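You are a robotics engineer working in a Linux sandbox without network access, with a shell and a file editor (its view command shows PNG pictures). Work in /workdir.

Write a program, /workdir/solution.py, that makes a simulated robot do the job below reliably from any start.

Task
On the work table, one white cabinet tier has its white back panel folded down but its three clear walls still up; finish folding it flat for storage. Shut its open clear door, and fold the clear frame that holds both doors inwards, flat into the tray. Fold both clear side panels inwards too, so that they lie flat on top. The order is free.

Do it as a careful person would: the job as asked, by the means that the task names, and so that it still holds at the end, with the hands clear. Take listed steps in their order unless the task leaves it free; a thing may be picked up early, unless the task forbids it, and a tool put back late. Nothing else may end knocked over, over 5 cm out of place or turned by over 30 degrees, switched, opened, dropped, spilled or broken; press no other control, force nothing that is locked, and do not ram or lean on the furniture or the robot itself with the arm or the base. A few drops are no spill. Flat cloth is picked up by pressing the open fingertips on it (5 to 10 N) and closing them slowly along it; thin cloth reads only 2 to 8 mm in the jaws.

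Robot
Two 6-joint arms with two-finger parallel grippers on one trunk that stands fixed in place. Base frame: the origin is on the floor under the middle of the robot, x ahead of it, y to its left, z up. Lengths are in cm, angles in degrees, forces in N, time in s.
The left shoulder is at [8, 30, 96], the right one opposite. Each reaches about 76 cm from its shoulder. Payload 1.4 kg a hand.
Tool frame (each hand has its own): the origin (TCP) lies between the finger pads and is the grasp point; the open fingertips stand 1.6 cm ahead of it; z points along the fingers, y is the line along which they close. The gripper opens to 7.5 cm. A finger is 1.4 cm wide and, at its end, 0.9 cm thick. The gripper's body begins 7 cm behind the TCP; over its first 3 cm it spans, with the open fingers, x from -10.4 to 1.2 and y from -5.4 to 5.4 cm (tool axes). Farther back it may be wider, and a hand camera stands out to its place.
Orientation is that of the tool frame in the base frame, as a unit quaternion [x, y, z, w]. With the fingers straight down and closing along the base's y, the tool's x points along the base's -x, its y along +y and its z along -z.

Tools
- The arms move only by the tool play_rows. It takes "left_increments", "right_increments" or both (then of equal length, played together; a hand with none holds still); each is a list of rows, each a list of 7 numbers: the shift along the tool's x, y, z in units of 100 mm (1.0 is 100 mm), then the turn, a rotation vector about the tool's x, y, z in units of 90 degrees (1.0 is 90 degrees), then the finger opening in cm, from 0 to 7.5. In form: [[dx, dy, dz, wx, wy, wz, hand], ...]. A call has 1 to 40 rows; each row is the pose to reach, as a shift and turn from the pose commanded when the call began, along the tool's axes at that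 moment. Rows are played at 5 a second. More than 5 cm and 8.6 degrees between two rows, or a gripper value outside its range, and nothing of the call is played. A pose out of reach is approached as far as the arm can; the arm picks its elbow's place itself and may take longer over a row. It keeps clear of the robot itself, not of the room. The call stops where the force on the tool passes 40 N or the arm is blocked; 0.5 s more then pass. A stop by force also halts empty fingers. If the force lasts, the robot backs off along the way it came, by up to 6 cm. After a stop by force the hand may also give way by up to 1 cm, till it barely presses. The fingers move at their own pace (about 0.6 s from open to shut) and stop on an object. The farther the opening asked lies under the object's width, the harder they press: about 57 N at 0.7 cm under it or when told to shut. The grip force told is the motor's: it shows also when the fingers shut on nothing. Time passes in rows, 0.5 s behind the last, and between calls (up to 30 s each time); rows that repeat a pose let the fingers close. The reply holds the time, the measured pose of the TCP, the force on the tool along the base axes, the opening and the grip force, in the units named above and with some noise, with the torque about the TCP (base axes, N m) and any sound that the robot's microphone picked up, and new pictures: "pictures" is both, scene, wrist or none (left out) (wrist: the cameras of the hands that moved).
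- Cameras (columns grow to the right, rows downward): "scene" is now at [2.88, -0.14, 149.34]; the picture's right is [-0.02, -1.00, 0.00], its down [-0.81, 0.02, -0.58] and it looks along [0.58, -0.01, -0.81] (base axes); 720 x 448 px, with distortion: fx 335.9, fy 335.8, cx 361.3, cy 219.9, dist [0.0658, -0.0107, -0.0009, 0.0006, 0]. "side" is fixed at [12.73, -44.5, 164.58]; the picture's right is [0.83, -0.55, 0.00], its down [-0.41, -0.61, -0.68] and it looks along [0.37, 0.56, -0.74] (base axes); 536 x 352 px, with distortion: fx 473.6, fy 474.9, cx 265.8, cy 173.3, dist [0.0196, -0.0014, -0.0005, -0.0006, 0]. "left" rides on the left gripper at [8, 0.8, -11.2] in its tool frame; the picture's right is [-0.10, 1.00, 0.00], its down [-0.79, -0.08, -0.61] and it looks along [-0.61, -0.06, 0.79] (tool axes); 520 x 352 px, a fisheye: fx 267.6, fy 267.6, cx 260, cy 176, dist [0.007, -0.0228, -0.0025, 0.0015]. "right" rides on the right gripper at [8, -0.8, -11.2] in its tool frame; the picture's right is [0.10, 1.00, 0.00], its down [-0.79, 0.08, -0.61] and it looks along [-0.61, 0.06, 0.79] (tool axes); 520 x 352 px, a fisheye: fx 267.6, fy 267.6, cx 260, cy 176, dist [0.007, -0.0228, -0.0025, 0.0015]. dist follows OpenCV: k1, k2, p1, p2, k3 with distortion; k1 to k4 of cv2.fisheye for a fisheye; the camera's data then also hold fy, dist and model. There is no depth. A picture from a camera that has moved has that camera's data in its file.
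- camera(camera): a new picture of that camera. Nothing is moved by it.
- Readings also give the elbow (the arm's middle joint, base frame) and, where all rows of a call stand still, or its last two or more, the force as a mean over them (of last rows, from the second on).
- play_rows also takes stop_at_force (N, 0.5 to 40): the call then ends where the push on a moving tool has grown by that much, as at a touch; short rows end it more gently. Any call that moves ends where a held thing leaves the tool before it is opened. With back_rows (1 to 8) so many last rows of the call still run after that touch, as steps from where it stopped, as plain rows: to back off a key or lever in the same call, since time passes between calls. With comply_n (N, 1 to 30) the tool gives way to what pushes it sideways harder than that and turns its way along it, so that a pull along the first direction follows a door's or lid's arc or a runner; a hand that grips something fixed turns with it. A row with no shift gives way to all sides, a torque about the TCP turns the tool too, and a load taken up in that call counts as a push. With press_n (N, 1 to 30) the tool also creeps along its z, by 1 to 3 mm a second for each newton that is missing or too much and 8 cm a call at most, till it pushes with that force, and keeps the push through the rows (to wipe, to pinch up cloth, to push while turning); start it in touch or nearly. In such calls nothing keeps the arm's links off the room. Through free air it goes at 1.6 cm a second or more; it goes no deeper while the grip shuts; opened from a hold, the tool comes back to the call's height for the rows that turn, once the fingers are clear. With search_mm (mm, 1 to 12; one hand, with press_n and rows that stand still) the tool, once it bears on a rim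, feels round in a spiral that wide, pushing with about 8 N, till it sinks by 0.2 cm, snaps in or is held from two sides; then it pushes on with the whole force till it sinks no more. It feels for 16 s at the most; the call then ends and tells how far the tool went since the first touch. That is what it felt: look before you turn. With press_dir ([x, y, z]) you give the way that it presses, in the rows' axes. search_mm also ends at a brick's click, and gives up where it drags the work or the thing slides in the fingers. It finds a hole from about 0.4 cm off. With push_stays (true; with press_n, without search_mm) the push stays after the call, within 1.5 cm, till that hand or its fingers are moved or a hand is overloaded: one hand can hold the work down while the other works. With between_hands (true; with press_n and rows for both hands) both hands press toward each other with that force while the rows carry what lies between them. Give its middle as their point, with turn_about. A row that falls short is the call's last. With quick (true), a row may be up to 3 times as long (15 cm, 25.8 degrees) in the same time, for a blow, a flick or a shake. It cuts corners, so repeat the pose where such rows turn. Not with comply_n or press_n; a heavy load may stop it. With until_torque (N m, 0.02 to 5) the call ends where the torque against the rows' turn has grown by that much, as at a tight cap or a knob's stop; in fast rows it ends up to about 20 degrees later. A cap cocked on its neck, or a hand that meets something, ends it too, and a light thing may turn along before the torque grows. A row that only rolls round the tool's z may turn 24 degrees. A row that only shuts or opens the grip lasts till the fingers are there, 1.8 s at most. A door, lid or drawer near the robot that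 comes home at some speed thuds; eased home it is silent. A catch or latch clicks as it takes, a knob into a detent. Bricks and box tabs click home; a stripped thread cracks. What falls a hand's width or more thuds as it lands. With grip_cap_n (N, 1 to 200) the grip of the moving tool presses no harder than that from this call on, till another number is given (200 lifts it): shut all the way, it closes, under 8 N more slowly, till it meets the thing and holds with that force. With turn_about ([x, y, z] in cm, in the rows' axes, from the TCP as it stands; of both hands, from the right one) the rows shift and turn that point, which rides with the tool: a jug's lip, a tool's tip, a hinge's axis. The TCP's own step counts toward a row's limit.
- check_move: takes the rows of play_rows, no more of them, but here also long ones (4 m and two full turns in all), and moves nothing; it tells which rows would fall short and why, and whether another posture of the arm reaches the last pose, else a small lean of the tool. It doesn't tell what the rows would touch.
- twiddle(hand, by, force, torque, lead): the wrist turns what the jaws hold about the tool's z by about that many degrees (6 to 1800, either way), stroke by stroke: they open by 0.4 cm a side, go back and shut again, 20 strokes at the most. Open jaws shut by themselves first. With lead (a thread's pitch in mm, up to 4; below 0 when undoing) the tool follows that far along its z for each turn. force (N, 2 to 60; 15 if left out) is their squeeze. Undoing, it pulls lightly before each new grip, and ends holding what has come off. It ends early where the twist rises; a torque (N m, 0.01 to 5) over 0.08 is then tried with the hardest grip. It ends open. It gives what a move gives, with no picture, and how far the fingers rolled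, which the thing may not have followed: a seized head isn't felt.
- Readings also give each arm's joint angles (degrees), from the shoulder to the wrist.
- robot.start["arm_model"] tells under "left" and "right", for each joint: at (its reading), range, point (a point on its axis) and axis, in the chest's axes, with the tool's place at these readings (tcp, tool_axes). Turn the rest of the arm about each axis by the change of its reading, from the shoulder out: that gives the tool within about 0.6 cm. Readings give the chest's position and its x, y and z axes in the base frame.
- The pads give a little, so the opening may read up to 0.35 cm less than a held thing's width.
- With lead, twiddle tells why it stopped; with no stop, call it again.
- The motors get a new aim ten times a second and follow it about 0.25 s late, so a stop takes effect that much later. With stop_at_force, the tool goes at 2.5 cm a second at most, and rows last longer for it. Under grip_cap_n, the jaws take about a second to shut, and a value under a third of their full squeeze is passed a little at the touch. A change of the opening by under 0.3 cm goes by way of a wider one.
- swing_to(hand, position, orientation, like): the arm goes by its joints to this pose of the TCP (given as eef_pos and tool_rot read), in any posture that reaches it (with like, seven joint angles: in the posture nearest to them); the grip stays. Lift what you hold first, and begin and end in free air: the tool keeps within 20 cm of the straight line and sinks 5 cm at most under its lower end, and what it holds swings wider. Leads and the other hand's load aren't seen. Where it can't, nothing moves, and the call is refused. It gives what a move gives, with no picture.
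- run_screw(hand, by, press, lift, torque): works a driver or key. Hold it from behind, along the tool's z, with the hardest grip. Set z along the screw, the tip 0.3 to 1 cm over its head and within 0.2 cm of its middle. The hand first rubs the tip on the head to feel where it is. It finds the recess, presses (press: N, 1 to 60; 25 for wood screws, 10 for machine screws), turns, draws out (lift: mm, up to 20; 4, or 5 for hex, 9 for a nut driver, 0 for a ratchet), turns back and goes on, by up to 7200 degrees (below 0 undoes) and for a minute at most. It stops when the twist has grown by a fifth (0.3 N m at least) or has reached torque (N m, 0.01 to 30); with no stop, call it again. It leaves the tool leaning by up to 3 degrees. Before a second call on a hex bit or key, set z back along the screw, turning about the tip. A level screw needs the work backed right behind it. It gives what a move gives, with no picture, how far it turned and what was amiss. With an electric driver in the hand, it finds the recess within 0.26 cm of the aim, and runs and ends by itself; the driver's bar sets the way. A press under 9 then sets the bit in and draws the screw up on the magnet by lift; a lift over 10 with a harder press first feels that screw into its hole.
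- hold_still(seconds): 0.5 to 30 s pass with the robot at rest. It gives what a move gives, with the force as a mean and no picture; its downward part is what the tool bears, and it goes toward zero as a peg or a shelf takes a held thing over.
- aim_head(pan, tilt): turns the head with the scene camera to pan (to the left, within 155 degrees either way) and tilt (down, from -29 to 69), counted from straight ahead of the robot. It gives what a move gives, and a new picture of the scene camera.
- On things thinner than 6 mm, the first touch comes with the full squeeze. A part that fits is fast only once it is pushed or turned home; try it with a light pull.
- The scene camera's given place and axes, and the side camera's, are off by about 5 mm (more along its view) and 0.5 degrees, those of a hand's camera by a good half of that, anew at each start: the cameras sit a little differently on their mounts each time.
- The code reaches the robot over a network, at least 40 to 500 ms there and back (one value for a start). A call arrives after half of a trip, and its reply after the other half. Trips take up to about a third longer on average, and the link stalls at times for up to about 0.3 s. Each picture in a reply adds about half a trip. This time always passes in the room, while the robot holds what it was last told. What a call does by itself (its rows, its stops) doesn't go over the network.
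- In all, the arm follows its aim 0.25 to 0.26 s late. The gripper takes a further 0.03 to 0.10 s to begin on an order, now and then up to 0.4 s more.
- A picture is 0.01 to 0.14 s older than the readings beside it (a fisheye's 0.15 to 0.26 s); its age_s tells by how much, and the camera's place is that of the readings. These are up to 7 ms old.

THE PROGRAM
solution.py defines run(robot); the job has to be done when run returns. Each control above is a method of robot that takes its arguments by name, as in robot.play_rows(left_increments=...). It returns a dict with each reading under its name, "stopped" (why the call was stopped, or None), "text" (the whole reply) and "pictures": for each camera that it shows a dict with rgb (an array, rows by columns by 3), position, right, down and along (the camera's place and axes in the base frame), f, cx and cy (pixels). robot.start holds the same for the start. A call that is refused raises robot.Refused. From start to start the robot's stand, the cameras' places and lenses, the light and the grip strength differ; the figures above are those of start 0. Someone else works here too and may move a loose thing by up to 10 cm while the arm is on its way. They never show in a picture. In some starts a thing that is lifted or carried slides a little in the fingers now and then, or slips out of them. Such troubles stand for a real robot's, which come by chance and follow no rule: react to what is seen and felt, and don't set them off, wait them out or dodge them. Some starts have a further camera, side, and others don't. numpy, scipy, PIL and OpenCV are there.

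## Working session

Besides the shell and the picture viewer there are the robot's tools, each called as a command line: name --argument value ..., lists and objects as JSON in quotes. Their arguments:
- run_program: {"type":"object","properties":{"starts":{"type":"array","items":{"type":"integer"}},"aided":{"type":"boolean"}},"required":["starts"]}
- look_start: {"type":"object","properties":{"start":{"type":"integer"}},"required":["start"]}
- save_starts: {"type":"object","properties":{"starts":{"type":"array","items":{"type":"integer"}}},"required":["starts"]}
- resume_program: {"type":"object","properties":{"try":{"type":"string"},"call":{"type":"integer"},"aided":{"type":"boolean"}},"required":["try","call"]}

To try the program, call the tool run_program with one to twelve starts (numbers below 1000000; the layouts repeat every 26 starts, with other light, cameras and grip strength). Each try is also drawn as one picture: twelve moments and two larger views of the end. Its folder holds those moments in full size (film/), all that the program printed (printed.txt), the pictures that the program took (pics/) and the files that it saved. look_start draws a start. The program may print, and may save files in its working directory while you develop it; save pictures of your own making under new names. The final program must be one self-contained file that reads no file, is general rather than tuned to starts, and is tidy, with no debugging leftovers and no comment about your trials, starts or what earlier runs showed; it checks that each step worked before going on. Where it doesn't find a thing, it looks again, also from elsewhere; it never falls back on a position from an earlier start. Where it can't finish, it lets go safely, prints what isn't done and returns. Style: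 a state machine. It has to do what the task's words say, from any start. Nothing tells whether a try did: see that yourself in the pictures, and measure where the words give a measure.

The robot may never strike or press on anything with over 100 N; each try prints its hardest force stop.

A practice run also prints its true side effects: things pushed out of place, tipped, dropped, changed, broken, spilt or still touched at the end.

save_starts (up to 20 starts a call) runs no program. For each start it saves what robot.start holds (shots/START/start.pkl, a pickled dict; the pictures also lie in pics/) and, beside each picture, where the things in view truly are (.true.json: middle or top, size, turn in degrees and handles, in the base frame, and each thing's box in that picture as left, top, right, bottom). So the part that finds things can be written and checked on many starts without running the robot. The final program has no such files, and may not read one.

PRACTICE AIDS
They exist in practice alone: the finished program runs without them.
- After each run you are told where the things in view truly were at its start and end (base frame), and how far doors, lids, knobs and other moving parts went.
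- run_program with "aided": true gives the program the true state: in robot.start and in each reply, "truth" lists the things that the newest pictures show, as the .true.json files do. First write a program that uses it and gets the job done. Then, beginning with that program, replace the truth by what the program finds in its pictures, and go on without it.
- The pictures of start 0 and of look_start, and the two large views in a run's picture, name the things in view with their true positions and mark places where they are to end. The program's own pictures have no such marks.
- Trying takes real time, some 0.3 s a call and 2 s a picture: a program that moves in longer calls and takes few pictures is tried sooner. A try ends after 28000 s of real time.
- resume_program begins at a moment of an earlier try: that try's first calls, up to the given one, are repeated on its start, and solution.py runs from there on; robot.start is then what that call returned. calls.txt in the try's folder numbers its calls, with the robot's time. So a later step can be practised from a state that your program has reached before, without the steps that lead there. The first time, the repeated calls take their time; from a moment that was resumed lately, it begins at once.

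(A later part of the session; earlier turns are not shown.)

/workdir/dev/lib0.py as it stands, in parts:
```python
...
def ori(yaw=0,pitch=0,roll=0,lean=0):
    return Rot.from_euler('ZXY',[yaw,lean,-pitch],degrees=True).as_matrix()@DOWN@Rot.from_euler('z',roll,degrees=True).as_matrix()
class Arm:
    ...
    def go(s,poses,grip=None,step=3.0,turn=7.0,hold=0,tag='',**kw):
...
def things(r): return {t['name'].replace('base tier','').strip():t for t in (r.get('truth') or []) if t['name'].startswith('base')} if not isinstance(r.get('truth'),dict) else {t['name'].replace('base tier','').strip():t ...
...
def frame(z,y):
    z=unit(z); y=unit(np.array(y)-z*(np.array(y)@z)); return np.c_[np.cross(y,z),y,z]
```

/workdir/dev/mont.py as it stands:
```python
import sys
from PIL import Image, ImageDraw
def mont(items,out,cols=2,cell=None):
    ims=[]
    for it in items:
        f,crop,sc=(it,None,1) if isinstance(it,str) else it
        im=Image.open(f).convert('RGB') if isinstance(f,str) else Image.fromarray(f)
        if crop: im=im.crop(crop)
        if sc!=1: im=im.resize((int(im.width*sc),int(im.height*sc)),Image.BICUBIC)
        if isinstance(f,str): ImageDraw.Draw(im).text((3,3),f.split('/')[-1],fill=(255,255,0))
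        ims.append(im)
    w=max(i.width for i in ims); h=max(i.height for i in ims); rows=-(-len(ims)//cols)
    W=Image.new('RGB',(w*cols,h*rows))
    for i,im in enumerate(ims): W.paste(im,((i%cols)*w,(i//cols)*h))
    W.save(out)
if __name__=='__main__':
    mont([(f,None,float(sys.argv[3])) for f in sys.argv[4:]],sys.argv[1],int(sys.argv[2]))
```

run_program --starts '[0]' --aided true

```text
start 0: the program ran to its end; ended at 92 s after 42 calls; force stops 0; side effects: none; picture: runs/004_start0/film.png
truly, at the start (base frame, cm): base tier left door middle [42.4, 14.6, 87.1], turned to 50.0 degrees (shut 0.0, open 150.0); base tier door frame middle [50.4, 0.0, 84.6], turned to 90.0 degrees (shut 0.0, open 90.0); base tier left side panel middle [70.5, 23.5, 87.2], turned to 90.0 degrees (shut 0.0, open 90.0); base tier right side panel middle [70.5, -23.5, 87.2], turned to 90.0 degrees (shut 0.0, open 90.0); base tier right door middle [50.4, -10.9, 87.1], turned to 0.0 degrees (shut 0.0, open 150.0); base tier left snap bead middle [70.5, 23.3, 96.7], slid to 0.0 (shut 0.0, open 0.4); base tier front snap bead middle [50.6, 0.0, 96.7], slid to 0.0 (shut 0.0, open 0.4); base tier back snap bead middle [70.7, 0.0, 76.6], slid to 0.0 (shut 0.0, open 0.4)
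truly, at the end (base frame, cm): base tier left door middle [61.2, 10.9, 76.8], turned to -0.0 degrees (shut 0.0, open 150.0); base tier door frame middle [58.6, 0.0, 76.8], turned to -0.0 degrees (shut 0.0, open 90.0); base tier left side panel middle [71.1, 23.4, 87.2], turned to 90.0 degrees (shut 0.0, open 90.0); base tier right side panel middle [70.8, -14.3, 77.9], turned to -0.0 degrees (shut 0.0, open 90.0); base tier right door middle [61.0, -10.9, 76.8], turned to -0.0 degrees (shut 0.0, open 150.0)
truly, parts that move: base tier left door turns from 0 (shut) to 150 (open) degrees: 50 at the start, -0 to 50 on the way, -0 at the end; base tier door frame turns from 0 (shut) to 90 (open) degrees: 90 at the start, -0 to 90 on the way, -0 at the end; base tier left side panel turns from 0 (shut) to 90 (open) degrees: 90 at the start, 90 to 90 on the way, 90 at the end; base tier right side panel turns from 0 (shut) to 90 (open) degrees: 90 at the start, -0 to 90 on the way, -0 at the end; base tier right door turns from 0 (shut) to 150 (open) degrees: 0 at the start, 0 to 0 on the way, -0 at the end; base tier left snap bead slides from 0 (shut) to 4 (open) mm: 0 at the start, 0 to 0 on the way, 0 at the end; base tier front snap bead slides from 0 (shut) to 4 (open) mm: 0 at the start, 0 to 0 on the way, 0 at the end; base tier back snap bead slides from 0 (shut) to 4 (open) mm: 0 at the start, 0 to 0 on the way, 0 at the end
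]
astride right t 70.7 cmd [ 56.  -23.5  94.9] at [ 56.1 -25.7  95. ] rot [-0.9  2.2 -1.7] F [0.7, 0.5, 1.3] op 7.47  left door=-0.0 right door=-0.0 door frame=-0.0 left side panel=90.0 right side panel=90.0 piv [50.9, 0.4, 76.8]
narrow right t 72.6 cmd [ 56.  -23.4  94.9] at [ 56.  -25.6  94.6] rot [-0.8  2.6 -1.6] F [-5.8, -1.0, -0.7] op 5.57  left door=-0.0 right door=-0.0 door frame=-0.0 left side panel=90.0 right side panel=90.0 piv [50.9, 0.3, 76.8]
side75 right t 74.4 cmd [ 56.  -19.5  94.4] at [ 55.9 -22.2  94.1] rot [-1.7  2.5 -2. ] F [-9.1, -3.6, -2.0] op 2.91  left door=-0.0 right door=-0.0 door frame=-0.0 left side panel=90.0 right side panel=89.3 piv [50.9, 0.1, 76.8]
side60 right t 76.6 cmd [ 56.  -15.4  92.8] at [ 56.  -17.6  92.2] rot [-0.6  2.8 -1.4] F [-5.3, -3.7, -0.6] op 1.84  left door=-0.0 right door=-0.0 door frame=-0.0 left side panel=90.0 right side panel=67.1 piv [50.9, 0.1, 76.8]
side40 right t 78.4 cmd [ 55.9 -11.1  89.1] at [ 55.9 -13.3  88.6] rot [-0.4  2.7 -1. ] F [-6.5, -4.6, -0.2] op 3.23  left door=-0.0 right door=-0.0 door frame=-0.0 left side panel=90.0 right side panel=46.4 piv [50.9, 0.1, 76.8]
side20 right t 80.1 cmd [55.9 -8.9 84.3] at [ 55.9 -10.7  84.1] rot [ 0.3  2.3 -1. ] F [-3.1, -2.2, 1.2] op 5.47  left door=-0.0 right door=-0.0 door frame=-0.0 left side panel=90.0 right side panel=26.6 piv [50.9, 0.1, 76.8]
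side10 right t 81.9 cmd [55.8 -8.6 81.6] at [ 56.  -10.1  81.6] rot [ 1.3  1.4 -0.6] F [-2.1, -0.9, 1.8] op 6.99  left door=-0.0 right door=-0.0 door frame=-0.0 left side panel=90.0 right side panel=16.3 piv [50.9, 0.1, 76.8]
side5 right t 83.8 cmd [54.6 -7.6 81.2] at [55.2 -9.5 81. ] rot [ 1.3  1.3 -1.4] F [5.4, 4.8, 0.2] op 6.98  left door=-0.0 right door=-0.0 door frame=-0.0 left side panel=90.0 right side panel=13.4 piv [50.9, 0.1, 76.8]
side1 right t 85.5 cmd [53.7 -7.  80.8] at [54.7 -9.1 80.9] rot [ 0.5 -0.2 -2.2] F [0.6, -2.1, 1.6] op 6.98  left door=-0.0 right door=-0.0 door frame=-0.0 left side panel=90.0 right side panel=11.6 piv [50.9, 0.1, 76.8]
out right t 87.5 cmd [53.7 -4.5 80.8] at [54.1 -7.8 81.1] rot [-2.3  1.5 -2.4] F [-8.6, -10.4, 1.4] op 6.98  left door=-0.0 right door=-0.0 door frame=-0.0 left side panel=90.0 right side panel=7.0 piv [50.9, 0.1, 76.8]
away right t 91.6 cmd [ 30. -30. 100.] at [ 30.3 -31.4 100.8] rot [-1.2  2.4 -2. ] F [2.2, -0.2, 1.0] op 7.0 ['heard: thud'] left door=-0.0 right door=-0.0 door frame=-0.0 left side panel=90.0 right side panel=-0.0 piv [50.8, 0.1, 76.8]
```

```bash
cd /workdir; cat > dev/pr.sh <<'E'
#!/bin/bash
sed 's/left door/LD/; s/right door/RD/; s/door frame/FR/; s/left side panel/LS/; s/right side panel/RS/; s/  */ /g' $1/printed.txt
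E
chmod +x dev/pr.sh; dev/pr.sh runs/004_start0 | head -34 | cut -c1-300
```

```text
pre right t 5.4 cmd [28.9 3.3 86.7] at [29.2 1.6 87.3] rot [-0.6 3.3 -1.5] F [0.0, -2.6, 2.9] op 7.52 ["right hand out of reach, approached as far as the arm can: row 15 (row 15: the arm would meet the robot's body; short by 1.7 cm and 3.0 degrees)"] LD=50.0 RD=0.0 FR=90.0 LS=90.0 RS=90.0 piv [50.4,
astride right t 7.7 cmd [35.8 9.1 82.5] at [35.9 7.1 82.3] rot [-1.3 3.2 -1.8] F [-2.5, -2.3, 2.4] op 7.52 LD=50.0 RD=0.0 FR=90.0 LS=90.0 RS=90.0 piv [50.4, 0.0, 76.8]
pinch right t 14.5 cmd [35.8 9.1 82.5] at [35.6 7.6 82.4] rot [-0.5 3.5 -0.5] F [-1.0, -0.8, 0.5] op 0.44 LD=47.9 RD=0.0 FR=90.0 LS=90.0 RS=90.0 piv [50.4, 0.0, 76.8]
frame80 right t 16.4 cmd [37.1 9.1 84.9] at [36.5 7. 83.2] rot [-3.9 3.4 0.6] F [-0.8, 1.2, -4.7] op 0.48 LD=45.7 RD=-0.0 FR=86.8 LS=90.0 RS=90.0 piv [50.4, 0.0, 76.8]
frame65 right t 18.2 cmd [39.6 9.1 88.1] at [38.8 7.2 86.4] rot [-3.6 4.5 1. ] F [-1.6, -1.8, 2.9] op 0.57 LD=45.4 RD=0.0 FR=72.1 LS=90.0 RS=90.0 piv [50.5, 0.1, 76.8]
frame45 right t 19.9 cmd [44.1 9.1 91.1] at [44.1 7.6 90.8] rot [-0.2 3.1 0.1] F [-3.3, -2.5, -0.4] op 0.55 LD=46.7 RD=-0.0 FR=45.2 LS=90.0 RS=90.0 piv [50.6, 0.2, 76.8]
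frame25 right t 21.7 cmd [49.4 9.1 92.4] at [49.9 7.7 92.5] rot [ 0.4 2.2 -0.2] F [-7.0, -5.0, 0.0] op 0.53 LD=47.4 RD=-0.0 FR=21.0 LS=90.0 RS=90.0 piv [50.6, 0.2, 76.8]
frame10 right t 23.5 cmd [53.5 9.1 92.1] at [53.9 7.5 92.1] rot [ 0.4 1.8 -0.7] F [-10.3, -5.2, -0.1] op 0.58 LD=46.8 RD=-0.0 FR=5.7 LS=90.0 RS=90.0 piv [50.6, 0.2, 76.8]
frame0 right t 25.2 cmd [56.1 9.1 91.4] at [55.8 7.8 91.8] rot [0.7 2.6 0.6] F [-14.1, -7.3, 1.0] op 0.53 ['heard: thud'] LD=47.2 RD=-0.0 FR=-0.0 LS=90.0 RS=90.0 piv [50.9, 0.4, 76.8]
door48 right t 27.3 cmd [56.3 8.8 91.2] at [56.8 6.8 90.4] rot [-1. 3. -1.3] F [-5.7, -4.2, -0.3] op 1.37 LD=41.3 RD=-0.0 FR=-0.0 LS=90.0 RS=90.0 piv [50.9, 0.4, 76.8]
door30 right t 29.1 cmd [56.2 5.1 86.7] at [56.5 2.7 84.9] rot [-1.7 4. -2.1] F [5.6, 1.4, -0.3] op 2.54 LD=20.2 RD=-0.0 FR=-0.0 LS=90.0 RS=90.0 piv [50.9, 0.4, 76.8]
door15 right t 30.8 cmd [56.1 3.6 82.4] at [56.3 1.3 82. ] rot [-1.3 2.5 -1.8] F [0.6, 1.1, 2.1] op 4.37 ['heard: click'] LD=-0.0 RD=-0.0 FR=-0.0 LS=90.0 RS=90.0 piv [50.9, 0.4, 76.8]
door10 right t 33.1 cmd [56.1 3.4 80.9] at [56.2 1.2 80.6] rot [-1.2 2.4 -1.6] F [-1.4, -0.2, 2.4] op 4.97 LD=-0.0 RD=-0.0 FR=-0.0 LS=90.0 RS=90.0 piv [50.9, 0.4, 76.8]
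door5 right t 34.8 cmd [55.7 2.1 80.2] at [56.2 0.8 80.5] rot [ 0.4 0.6 -0.6] F [3.5, 3.5, -0.8] op 4.93 LD=-0.0 RD=-0.0 FR=-0.0 LS=90.0 RS=90.0 piv [50.9, 0.4, 76.8]
door2 right t 36.5 cmd [55.5 1.4 79.8] at [56.1 0.4 80.5] rot [ 1.4 -0. -0. ] F [3.7, 3.8, -0.9] op 4.93 LD=-0.0 RD=-0.0 FR=-0.0 LS=90.0 RS=90.0 piv [50.9, 0.4, 76.8]
out right t 38.5 cmd [55.5 -1.1 79.8] at [56. -2.1 80.5] rot [ 1.9 0.2 -0.2] F [3.7, 4.4, -0.2] op 4.93 LD=-0.0 RD=-0.0 FR=-0.0 LS=90.0 RS=90.0 piv [50.9, 0.4, 76.8]
away right t 42.6 cmd [ 30. -30. 100.] at [ 30.1 -31.1 100.7] rot [-0.6 3.1 -1.6] F [-1.3, 1.3, -3.4] op 4.96 LD=-0.0 RD=-0.0 FR=-0.0 LS=90.0 RS=90.0 piv [50.9, 0.4, 76.8]
pre left t 44.7 cmd [ 52. 23.5 103.9] at [ 39.7 30.2 101.1] rot [ 0.4 39.4 0. ] F [-7.9, -0.2, -4.2] op 7.51 ['left hand out of reach, approached as far as the arm can: row 5 (row 5: joint 4 at its end (1 is at the shoulder); short by 0.4 cm and 0.0 degrees)'] LD=-0.0 RD=-0.0 FR=-0.0 LS=90.0 RS=90.0
astride left t 46.8 cmd [56. 23.5 94.9] at [37.2 30.3 91.3] rot [ 0.3 40.5 0.1] F [6.5, 0.1, 0.8] op 7.51 LD=-0.0 RD=-0.0 FR=-0.0 LS=90.0 RS=90.0 piv [50.9, 0.4, 76.8]
narrow left t 48.6 cmd [56. 23.4 94.9] at [37.1 30.3 91.4] rot [-0. 40. 0.4] F [3.3, -0.4, 0.4] op 1.47 LD=-0.0 RD=-0.0 FR=-0.0 LS=90.0 RS=90.0 piv [50.9, 0.4, 76.8]
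side75 left t 50.3 cmd [56. 19.5 94.4] at [36.9 26.3 91.3] rot [ 0. 39.1 -0.4] F [1.3, 0.5, 1.4] op 1.47 LD=-0.0 RD=-0.0 FR=-0.0 LS=90.0 RS=90.0 piv [50.9, 0.4, 76.8]
side60 left t 52.0 cmd [56. 15.4 92.8] at [35.9 22.2 90.1] rot [-0.1 39.2 -0.2] F [-4.1, 2.5, -0.1] op 1.87 LD=-0.0 RD=-0.0 FR=-0.0 LS=90.0 RS=90.0 piv [50.9, 0.4, 76.8]
side40 left t 53.8 cmd [55.9 11.1 89.1] at [33.4 18.1 87.2] rot [-0.2 39.2 -0.2] F [1.2, -0.9, 0.5] op 3.2 LD=-0.0 RD=-0.0 FR=-0.0 LS=90.0 RS=90.0 piv [50.9, 0.4, 76.8]
side20 left t 55.5 cmd [55.9 8.9 84.3] at [30.3 15.7 83.6] rot [-0.2 39.4 -0. ] F [-1.5, 3.0, 2.7] op 5.47 LD=-0.0 RD=-0.0 FR=-0.0 LS=90.0 RS=90.0 piv [50.9, 0.4, 76.8]
side10 left t 57.3 cmd [55.8 8.6 81.6] at [28.8 15.5 81.6] rot [-0.2 39.3 -0.1] F [0.6, 1.2, 1.9] op 7.01 LD=-0.0 RD=-0.0 FR=-0.0 LS=90.0 RS=90.0 piv [50.9, 0.4, 76.8]
side5 left t 59.0 cmd [54.6 7.6 81.2] at [27.6 14.6 81.7] rot [ 0.2 39.3 -0.1] F [-0.9, 2.1, 0.0] op 7.01 LD=-0.0 RD=-0.0 FR=-0.0 LS=90.0 RS=90.0 piv [50.9, 0.4, 76.8]
side1 left t 60.8 cmd [53.7 7. 80.8] at [26.6 13.9 81.8] rot [ 0.6 39.4 -0.2] F [0.9, -0.7, -1.2] op 7.01 LD=-0.0 RD=-0.0 FR=-0.0 LS=90.0 RS=90.0 piv [50.9, 0.4, 76.8]
out left t 62.7 cmd [53.7 4.5 80.8] at [26.6 11.6 82. ] rot [ 0.4 39. -0.2] F [-1.8, 2.4, 0.0] op 7.01 LD=-0.0 RD=-0.0 FR=-0.0 LS=90.0 RS=90.0 piv [50.9, 0.4, 76.8]
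away left t 65.6 cmd [ 30. 30. 100.] at [ 26.6 22.9 101.1] rot [19.2 36. -7.2] F [3.2, -2.9, 1.3] op 7.01 ['left hand out of reach, approached as far as the arm can: row 10 (row 10: joint 4 at its end (1 is at the shoulder); short by 1.8 cm and 2.0 degrees)'] LD=-0.0 RD=-0.0 FR=-0.0 LS=90.0 RS=90.0 
pre right t 68.7 cmd [ 52. -23.5 103.9] at [ 52.2 -25.7 103.7] rot [-0.9 2.8 -1.1] F [-1.9, -1.3, -1.0] op 7.47 LD=-0.0 RD=-0.0 FR=-0.0 LS=90.0 RS=90.0 piv [50.9, 0.4, 76.8]
astride right t 70.7 cmd [ 56. -23.5 94.9] at [ 56.1 -25.7 95. ] rot [-0.9 2.2 -1.7] F [0.7, 0.5, 1.3] op 7.47 LD=-0.0 RD=-0.0 FR=-0.0 LS=90.0 RS=90.0 piv [50.9, 0.4, 76.8]
narrow right t 72.6 cmd [ 56. -23.4 94.9] at [ 56. -25.6 94.6] rot [-0.8 2.6 -1.6] F [-5.8, -1.0, -0.7] op 5.57 LD=-0.0 RD=-0.0 FR=-0.0 LS=90.0 RS=90.0 piv [50.9, 0.3, 76.8]
side75 right t 74.4 cmd [ 56. -19.5 94.4] at [ 55.9 -22.2 94.1] rot [-1.7 2.5 -2. ] F [-9.1, -3.6, -2.0] op 2.91 LD=-0.0 RD=-0.0 FR=-0.0 LS=90.0 RS=89.3 piv [50.9, 0.1, 76.8]
side60 right t 76.6 cmd [ 56. -15.4 92.8] at [ 56. -17.6 92.2] rot [-0.6 2.8 -1.4] F [-5.3, -3.7, -0.6] op 1.84 LD=-0.0 RD=-0.0 FR=-0.0 LS=90.0 RS=67.1 piv [50.9, 0.1, 76.8]
```

View /workdir/runs/004_start0/film.png

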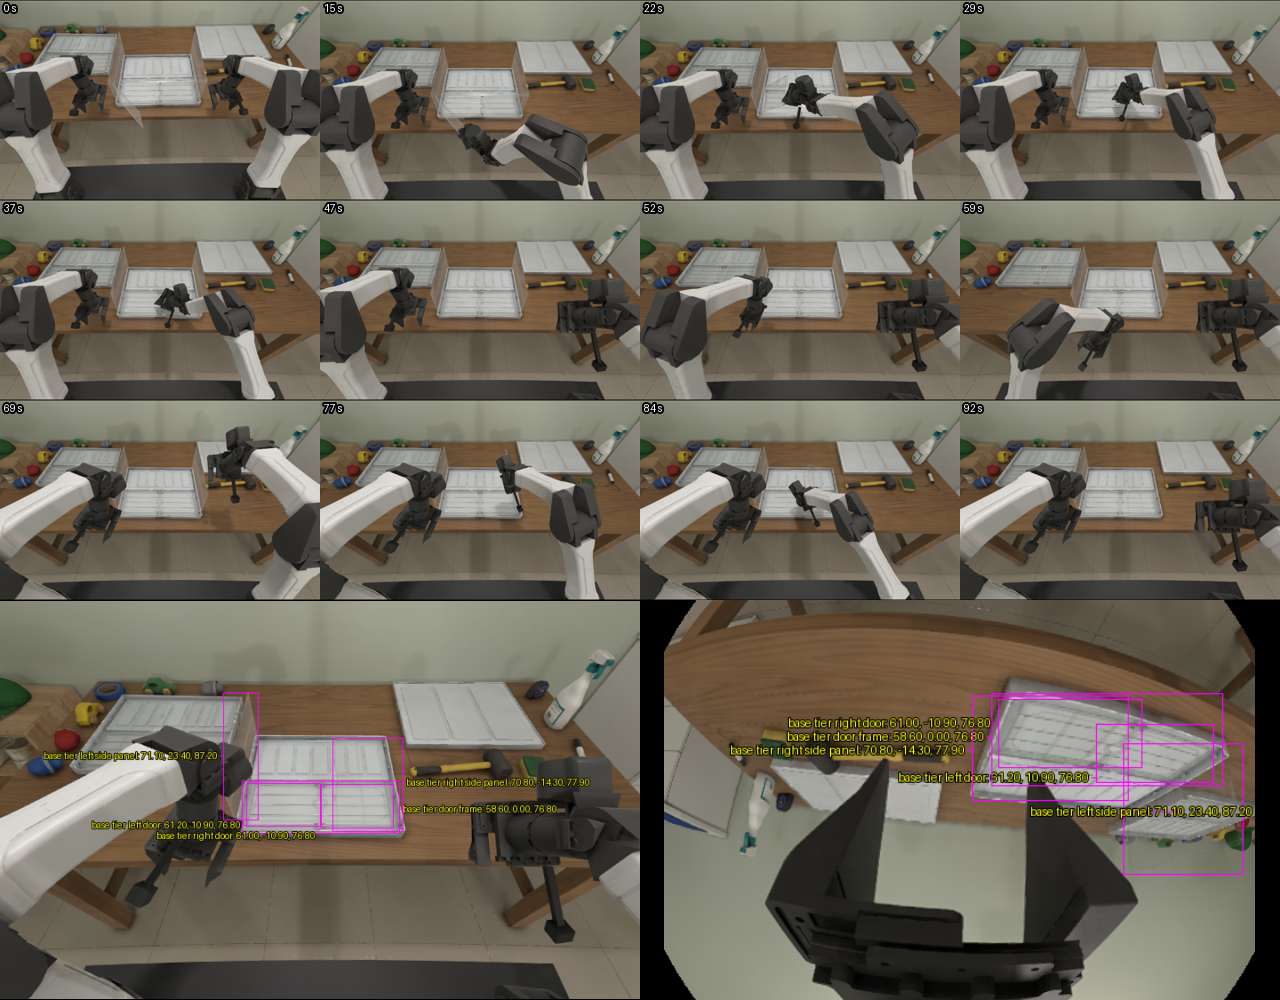

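```bash
cd /workdir; cat >> dev/lib0.py <<'E'
def rows_for(A,poses):
    return [[float(v) for v in [*(A.R.T@(np.array(a)-A.p)/10),*(Rot.from_matrix(A.R.T@b).as_rotvec()/(np.pi/2)),7.5]] for a,b in poses]
def door(C,a,d,rho,h):
    a,d=np.radians([a,d]); up=np.array([np.cos(a),0,np.sin(a)]); out=np.array([-np.sin(a),0,np.cos(a)])
    rad=np.cos(d)*np.array([0,-1,0])+np.sin(d)*out; n=np.cos(d)*out+np.sin(d)*np.array([0,1,0])
    return C+[-20.1,21.3,76.8]+h*up+rho*rad,rad,up,n
E
cat > dev/e3.py <<'E'
def run(robot):
    T=things(robot.start)
    F=np.array(T['door frame']['pivot']); C=F+[20.1,0,0]; C[2]=0
    robot.aim_head(pan=0,tilt=52)
    L=Arm(robot,'left'); Rr=Arm(robot,'right')
    for A,s in ((L,1),(Rr,-1)):
        A.go([((C[0]-36,C[1]+s*31,90),None),((C[0]-36,C[1]+s*31,100),ori(-s*38,15))],grip=0,pictures='both',hold=2)
    first=True
    for CC in ([65.5,0,0],[65.5,-5,0],[60.5,0,0],[65.5,8,0]):
      for dy in (50,35,20):
        out=[]
        for back in (0,3,6,9):
            G=door(np.array(CC),90,50,19,5.7)[0]; _,rad,up,n=door(np.array(CC),90,dy,19,5.7); g=np.radians(22)
            R=frame(-np.cos(g)*rad-np.sin(g)*up,n)
            r=robot.check_move(right_increments=rows_for(Rr,[(G-back*R[:,2],R)]))
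            if first: print(r); first=False
            out.append(r['text'][:110].replace('\n',' / '))
        print(CC,dy,out)
    for A,s in ((L,1),(Rr,-1)):
        for p,o in [((-33,22,102),(-28,15)),((-30,14,103),(-15,20)),((-20,23.5,103),(-10,35))]:
            A.go([(C+[p[0],s*p[1],p[2]],ori(s*o[0],o[1]))],pictures='wrist',hold=2)
        A.go([((C[0]-36,C[1]+s*31,100),ori(-s*38,15))])
E
cat dev/lib0.py dev/e3.py > solution.py
```

```text
(no output)
```

run_program --starts '[1]' --aided true

```text
start 1: the program ran to its end; ended at 29 s after 59 calls; force stops 0; side effects: none; picture: runs/005_start1/film.png
truly, at the start (base frame, cm): base tier left door middle [37.4, 9.6, 87.1], turned to 50.0 degrees (shut 0.0, open 150.0); base tier door frame middle [45.4, -5.0, 84.6], turned to 90.0 degrees (shut 0.0, open 90.0); base tier left side panel middle [65.5, 18.5, 87.2], turned to 90.0 degrees (shut 0.0, open 90.0); base tier right side panel middle [65.5, -28.5, 87.2], turned to 90.0 degrees (shut 0.0, open 90.0); base tier right door middle [45.4, -15.9, 87.1], turned to 0.0 degrees (shut 0.0, open 150.0); base tier left snap bead middle [65.5, 18.3, 96.7], slid to 0.0 (shut 0.0, open 0.4); base tier front snap bead middle [45.6, -5.0, 96.7], slid to 0.0 (shut 0.0, open 0.4); next tier right door middle [81.2, 41.1, 76.8], turned to -0.0 degrees (shut 0.0, open 150.0); base tier back snap bead middle [65.7, -5.0, 76.6], slid to 0.0 (shut 0.0, open 0.4); base tier middle [65.5, -5.0, 76.9], turned -90.0 degrees
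truly, at the end (base frame, cm): base tier left door middle [37.4, 9.6, 87.1], turned to 50.0 degrees (shut 0.0, open 150.0); base tier door frame middle [45.4, -5.0, 84.6], turned to 90.0 degrees (shut 0.0, open 90.0); base tier left side panel middle [65.5, 18.5, 87.2], turned to 90.0 degrees (shut 0.0, open 90.0); base tier right side panel middle [65.5, -28.5, 87.2], turned to 90.0 degrees (shut 0.0, open 90.0); base tier right door middle [45.4, -15.9, 87.1], turned to 0.0 degrees (shut 0.0, open 150.0); base tier front snap bead middle [45.6, -5.0, 96.7], slid to 0.0 (shut 0.0, open 0.4)
truly, parts that move: base tier left door turns from 0 (shut) to 150 (open) degrees: 50 at the start, 50 to 50 on the way, 50 at the end; base tier door frame turns from 0 (shut) to 90 (open) degrees: 90 at the start, 90 to 90 on the way, 90 at the end; base tier left side panel turns from 0 (shut) to 90 (open) degrees: 90 at the start, 90 to 90 on the way, 90 at the end; base tier right side panel turns from 0 (shut) to 90 (open) degrees: 90 at the start, 90 to 90 on the way, 90 at the end; base tier right door turns from 0 (shut) to 150 (open) degrees: 0 at the start, 0 to 0 on the way, 0 at the end; base tier left snap bead slides from 0 (shut) to 4 (open) mm: 0 at the start, 0 to 0 on the way, 0 at the end; base tier front snap bead slides from 0 (shut) to 4 (open) mm: 0 at the start, 0 to 0 on the way, 0 at the end; next tier right door turns from 0 (shut) to 150 (open) degrees: -0 at the start, -0 to -0 on the way, -0 at the end
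 would fall short: row 1 (row 1: the arm would meet the robot's body; short by 9.1 cm and 12.0 degre", "right hand would fall short: row 1 (row 1: the arm would meet the robot's body; short by 7.4 cm and 10.0 degre"]
[60.5, 0, 0] 20 ['every row is in reach', 'every row is in reach', 'every row is in reach', 'every row is in reach']
[65.5, 8, 0] 50 ['every row is in reach', "right hand would fall short: row 1 (row 1: the arm would meet the robot's body; short by 10.2 cm and 10.0 degr", "right hand would fall short: row 1 (row 1: the arm would meet the robot's body; short by 11.0 cm and 12.0 degr", "right hand would fall short: row 1 (row 1: the arm would meet the robot's body; short by 9.2 cm and 10.0 degre"]
[65.5, 8, 0] 35 ['every row is in reach', 'every row is in reach', 'every row is in reach', 'every row is in reach']
[65.5, 8, 0] 20 ['every row is in reach', 'every row is in reach', 'every row is in reach', 'every row is in reach']
 left t 15.3 cmd [ 32.5  17.  102. ] at [ 32.5  16.8 102. ] rot [-0.6 -0.2  0. ] F [-2.2, 2.5, -2.2] op 0.02  left door=50.0 right door=0.0 door frame=90.0 left side panel=90.0 right side panel=90.0 piv [45.4, -5.0, 76.8]
 left t 17.0 cmd [ 35.5   9.  103. ] at [ 35.4   9.  103. ] rot [-0.2  0.  -0.3] F [-2.5, 3.3, -3.2] op 0.02  left door=50.0 right door=0.0 door frame=90.0 left side panel=90.0 right side panel=90.0 piv [45.4, -5.0, 76.8]
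 left t 19.1 cmd [ 45.5  18.5 103. ] at [ 45.6  18.5 102.9] rot [0.3 0.5 0.2] F [3.4, -1.8, 1.1] op 0.02  left door=50.0 right door=0.0 door frame=90.0 left side panel=90.0 right side panel=90.0 piv [45.4, -5.0, 76.8]
 left t 21.1 cmd [ 29.5  26.  100. ] at [ 30.   26.2 100.2] rot [ 0.2 -0.3  0.1] F [4.8, -1.4, 3.6] op 0.02  
 right t 23.0 cmd [ 32.5 -27.  102. ] at [ 32.3 -26.8 101.7] rot [0.2 0.4 0.5] F [-3.2, -0.9, -2.6] op 0.01  left door=50.0 right door=0.0 door frame=90.0 left side panel=90.0 right side panel=90.0 piv [45.4, -5.0, 76.8]
 right t 24.7 cmd [ 35.5 -19.  103. ] at [ 35.4 -19.  102.9] rot [0.  0.4 0.5] F [-2.6, -1.4, -2.2] op 0.01  left door=50.0 right door=0.0 door frame=90.0 left side panel=90.0 right side panel=90.0 piv [45.4, -5.0, 76.8]
 right t 26.8 cmd [ 45.5 -28.5 103. ] at [ 45.2 -28.6 102.9] rot [-0.2  0.4 -0.6] F [-2.2, 0.6, -0.4] op 0.01  left door=50.0 right door=0.0 door frame=90.0 left side panel=90.0 right side panel=90.0 piv [45.4, -5.0, 76.8]
 right t 28.7 cmd [ 29.5 -36.  100. ] at [ 29.6 -35.9 100.1] rot [ 0.1 -0.  -0.1] F [4.2, -2.1, 3.2] op 0.01
```

```bash
cd /workdir; sed -n 3p runs/005_start1/printed.txt | cut -c1-400; sed -n 4,15p runs/005_start1/printed.txt | sed "s/every row is in reach/ok/g; s/right hand would fall short: row 1 (row 1: the arm would meet the robot's body; short by/BODY/g" | cut -c1-200; cd dev; python3 -c "
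from mont import mont
import glob
P='../runs/005_start1/pics/'
L=sorted(glob.glob(P+'*_left.png'))[1:]; R=sorted(glob.glob(P+'*_right.png'))[1:]; S=sorted(glob.glob(P+'*_scene.png'))
mont(L[:3]+R[:3]+[L[3],R[3],(S[-1],(100,20,620,372),1)],'../v/a.png',3)
"
```

```text
{'stopped': None, 'text': 'every row is in reach', 'every row is in reach': '', 'truth': [{'name': 'base tier left door', 'centre': [37.4, 9.6, 87.1], 'handles': [[30.2, 3.8, 87.1]], 'moves': 'turns', 'axis': [0.0, 0.0, -1.0], 'pivot': [45.4, 16.3, 79.0], 'now': 50.0, 'shut_open': [0.0, 150.0]}, {'name': 'base tier door frame', 'centre': [45.4, -5.0, 84.6], 'handles': [[45.4, -5.0, 96.3]], 'moves'
[65.5, 0, 0] 50 ['ok', "BODY 8.8 cm and 10.0 degre", "BODY 9.2 cm and 11.0 degre", "BODY 7.5 cm and 10.0 degre"]
[65.5, 0, 0] 35 ['ok', 'ok', 'ok', 'ok']
[65.5, 0, 0] 20 ['ok', 'ok', 'ok', 'ok']
[65.5, -5, 0] 50 ['ok', "BODY 7.4 cm and 10.0 degre", "BODY 8.4 cm and 12.0 degre", "BODY 6.9 cm and 10.0 degre"]
[65.5, -5, 0] 35 ['ok', 'ok', 'ok', 'ok']
[65.5, -5, 0] 20 ['ok', 'ok', 'ok', 'ok']
[60.5, 0, 0] 50 ["BODY 12.7 cm and 14.0 degr", "BODY 11.1 cm and 13.0 degr", "BODY 9.3 cm and 11.0 degre", "BODY 7.7 cm and 10.0 degre"]
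[60.5, 0, 0] 35 ["BODY 9.9 cm and 12.0 degre", "BODY 11.0 cm and 13.0 degr", "BODY 9.1 cm and 12.0 degre", "BODY 7.4 cm and 10.0 degre"]
[60.5, 0, 0] 20 ['ok', 'ok', 'ok', 'ok']
[65.5, 8, 0] 50 ['ok', "BODY 10.2 cm and 10.0 degr", "BODY 11.0 cm and 12.0 degr", "BODY 9.2 cm and 10.0 degre"]
[65.5, 8, 0] 35 ['ok', 'ok', 'ok', 'ok']
[65.5, 8, 0] 20 ['ok', 'ok', 'ok', 'ok']
```

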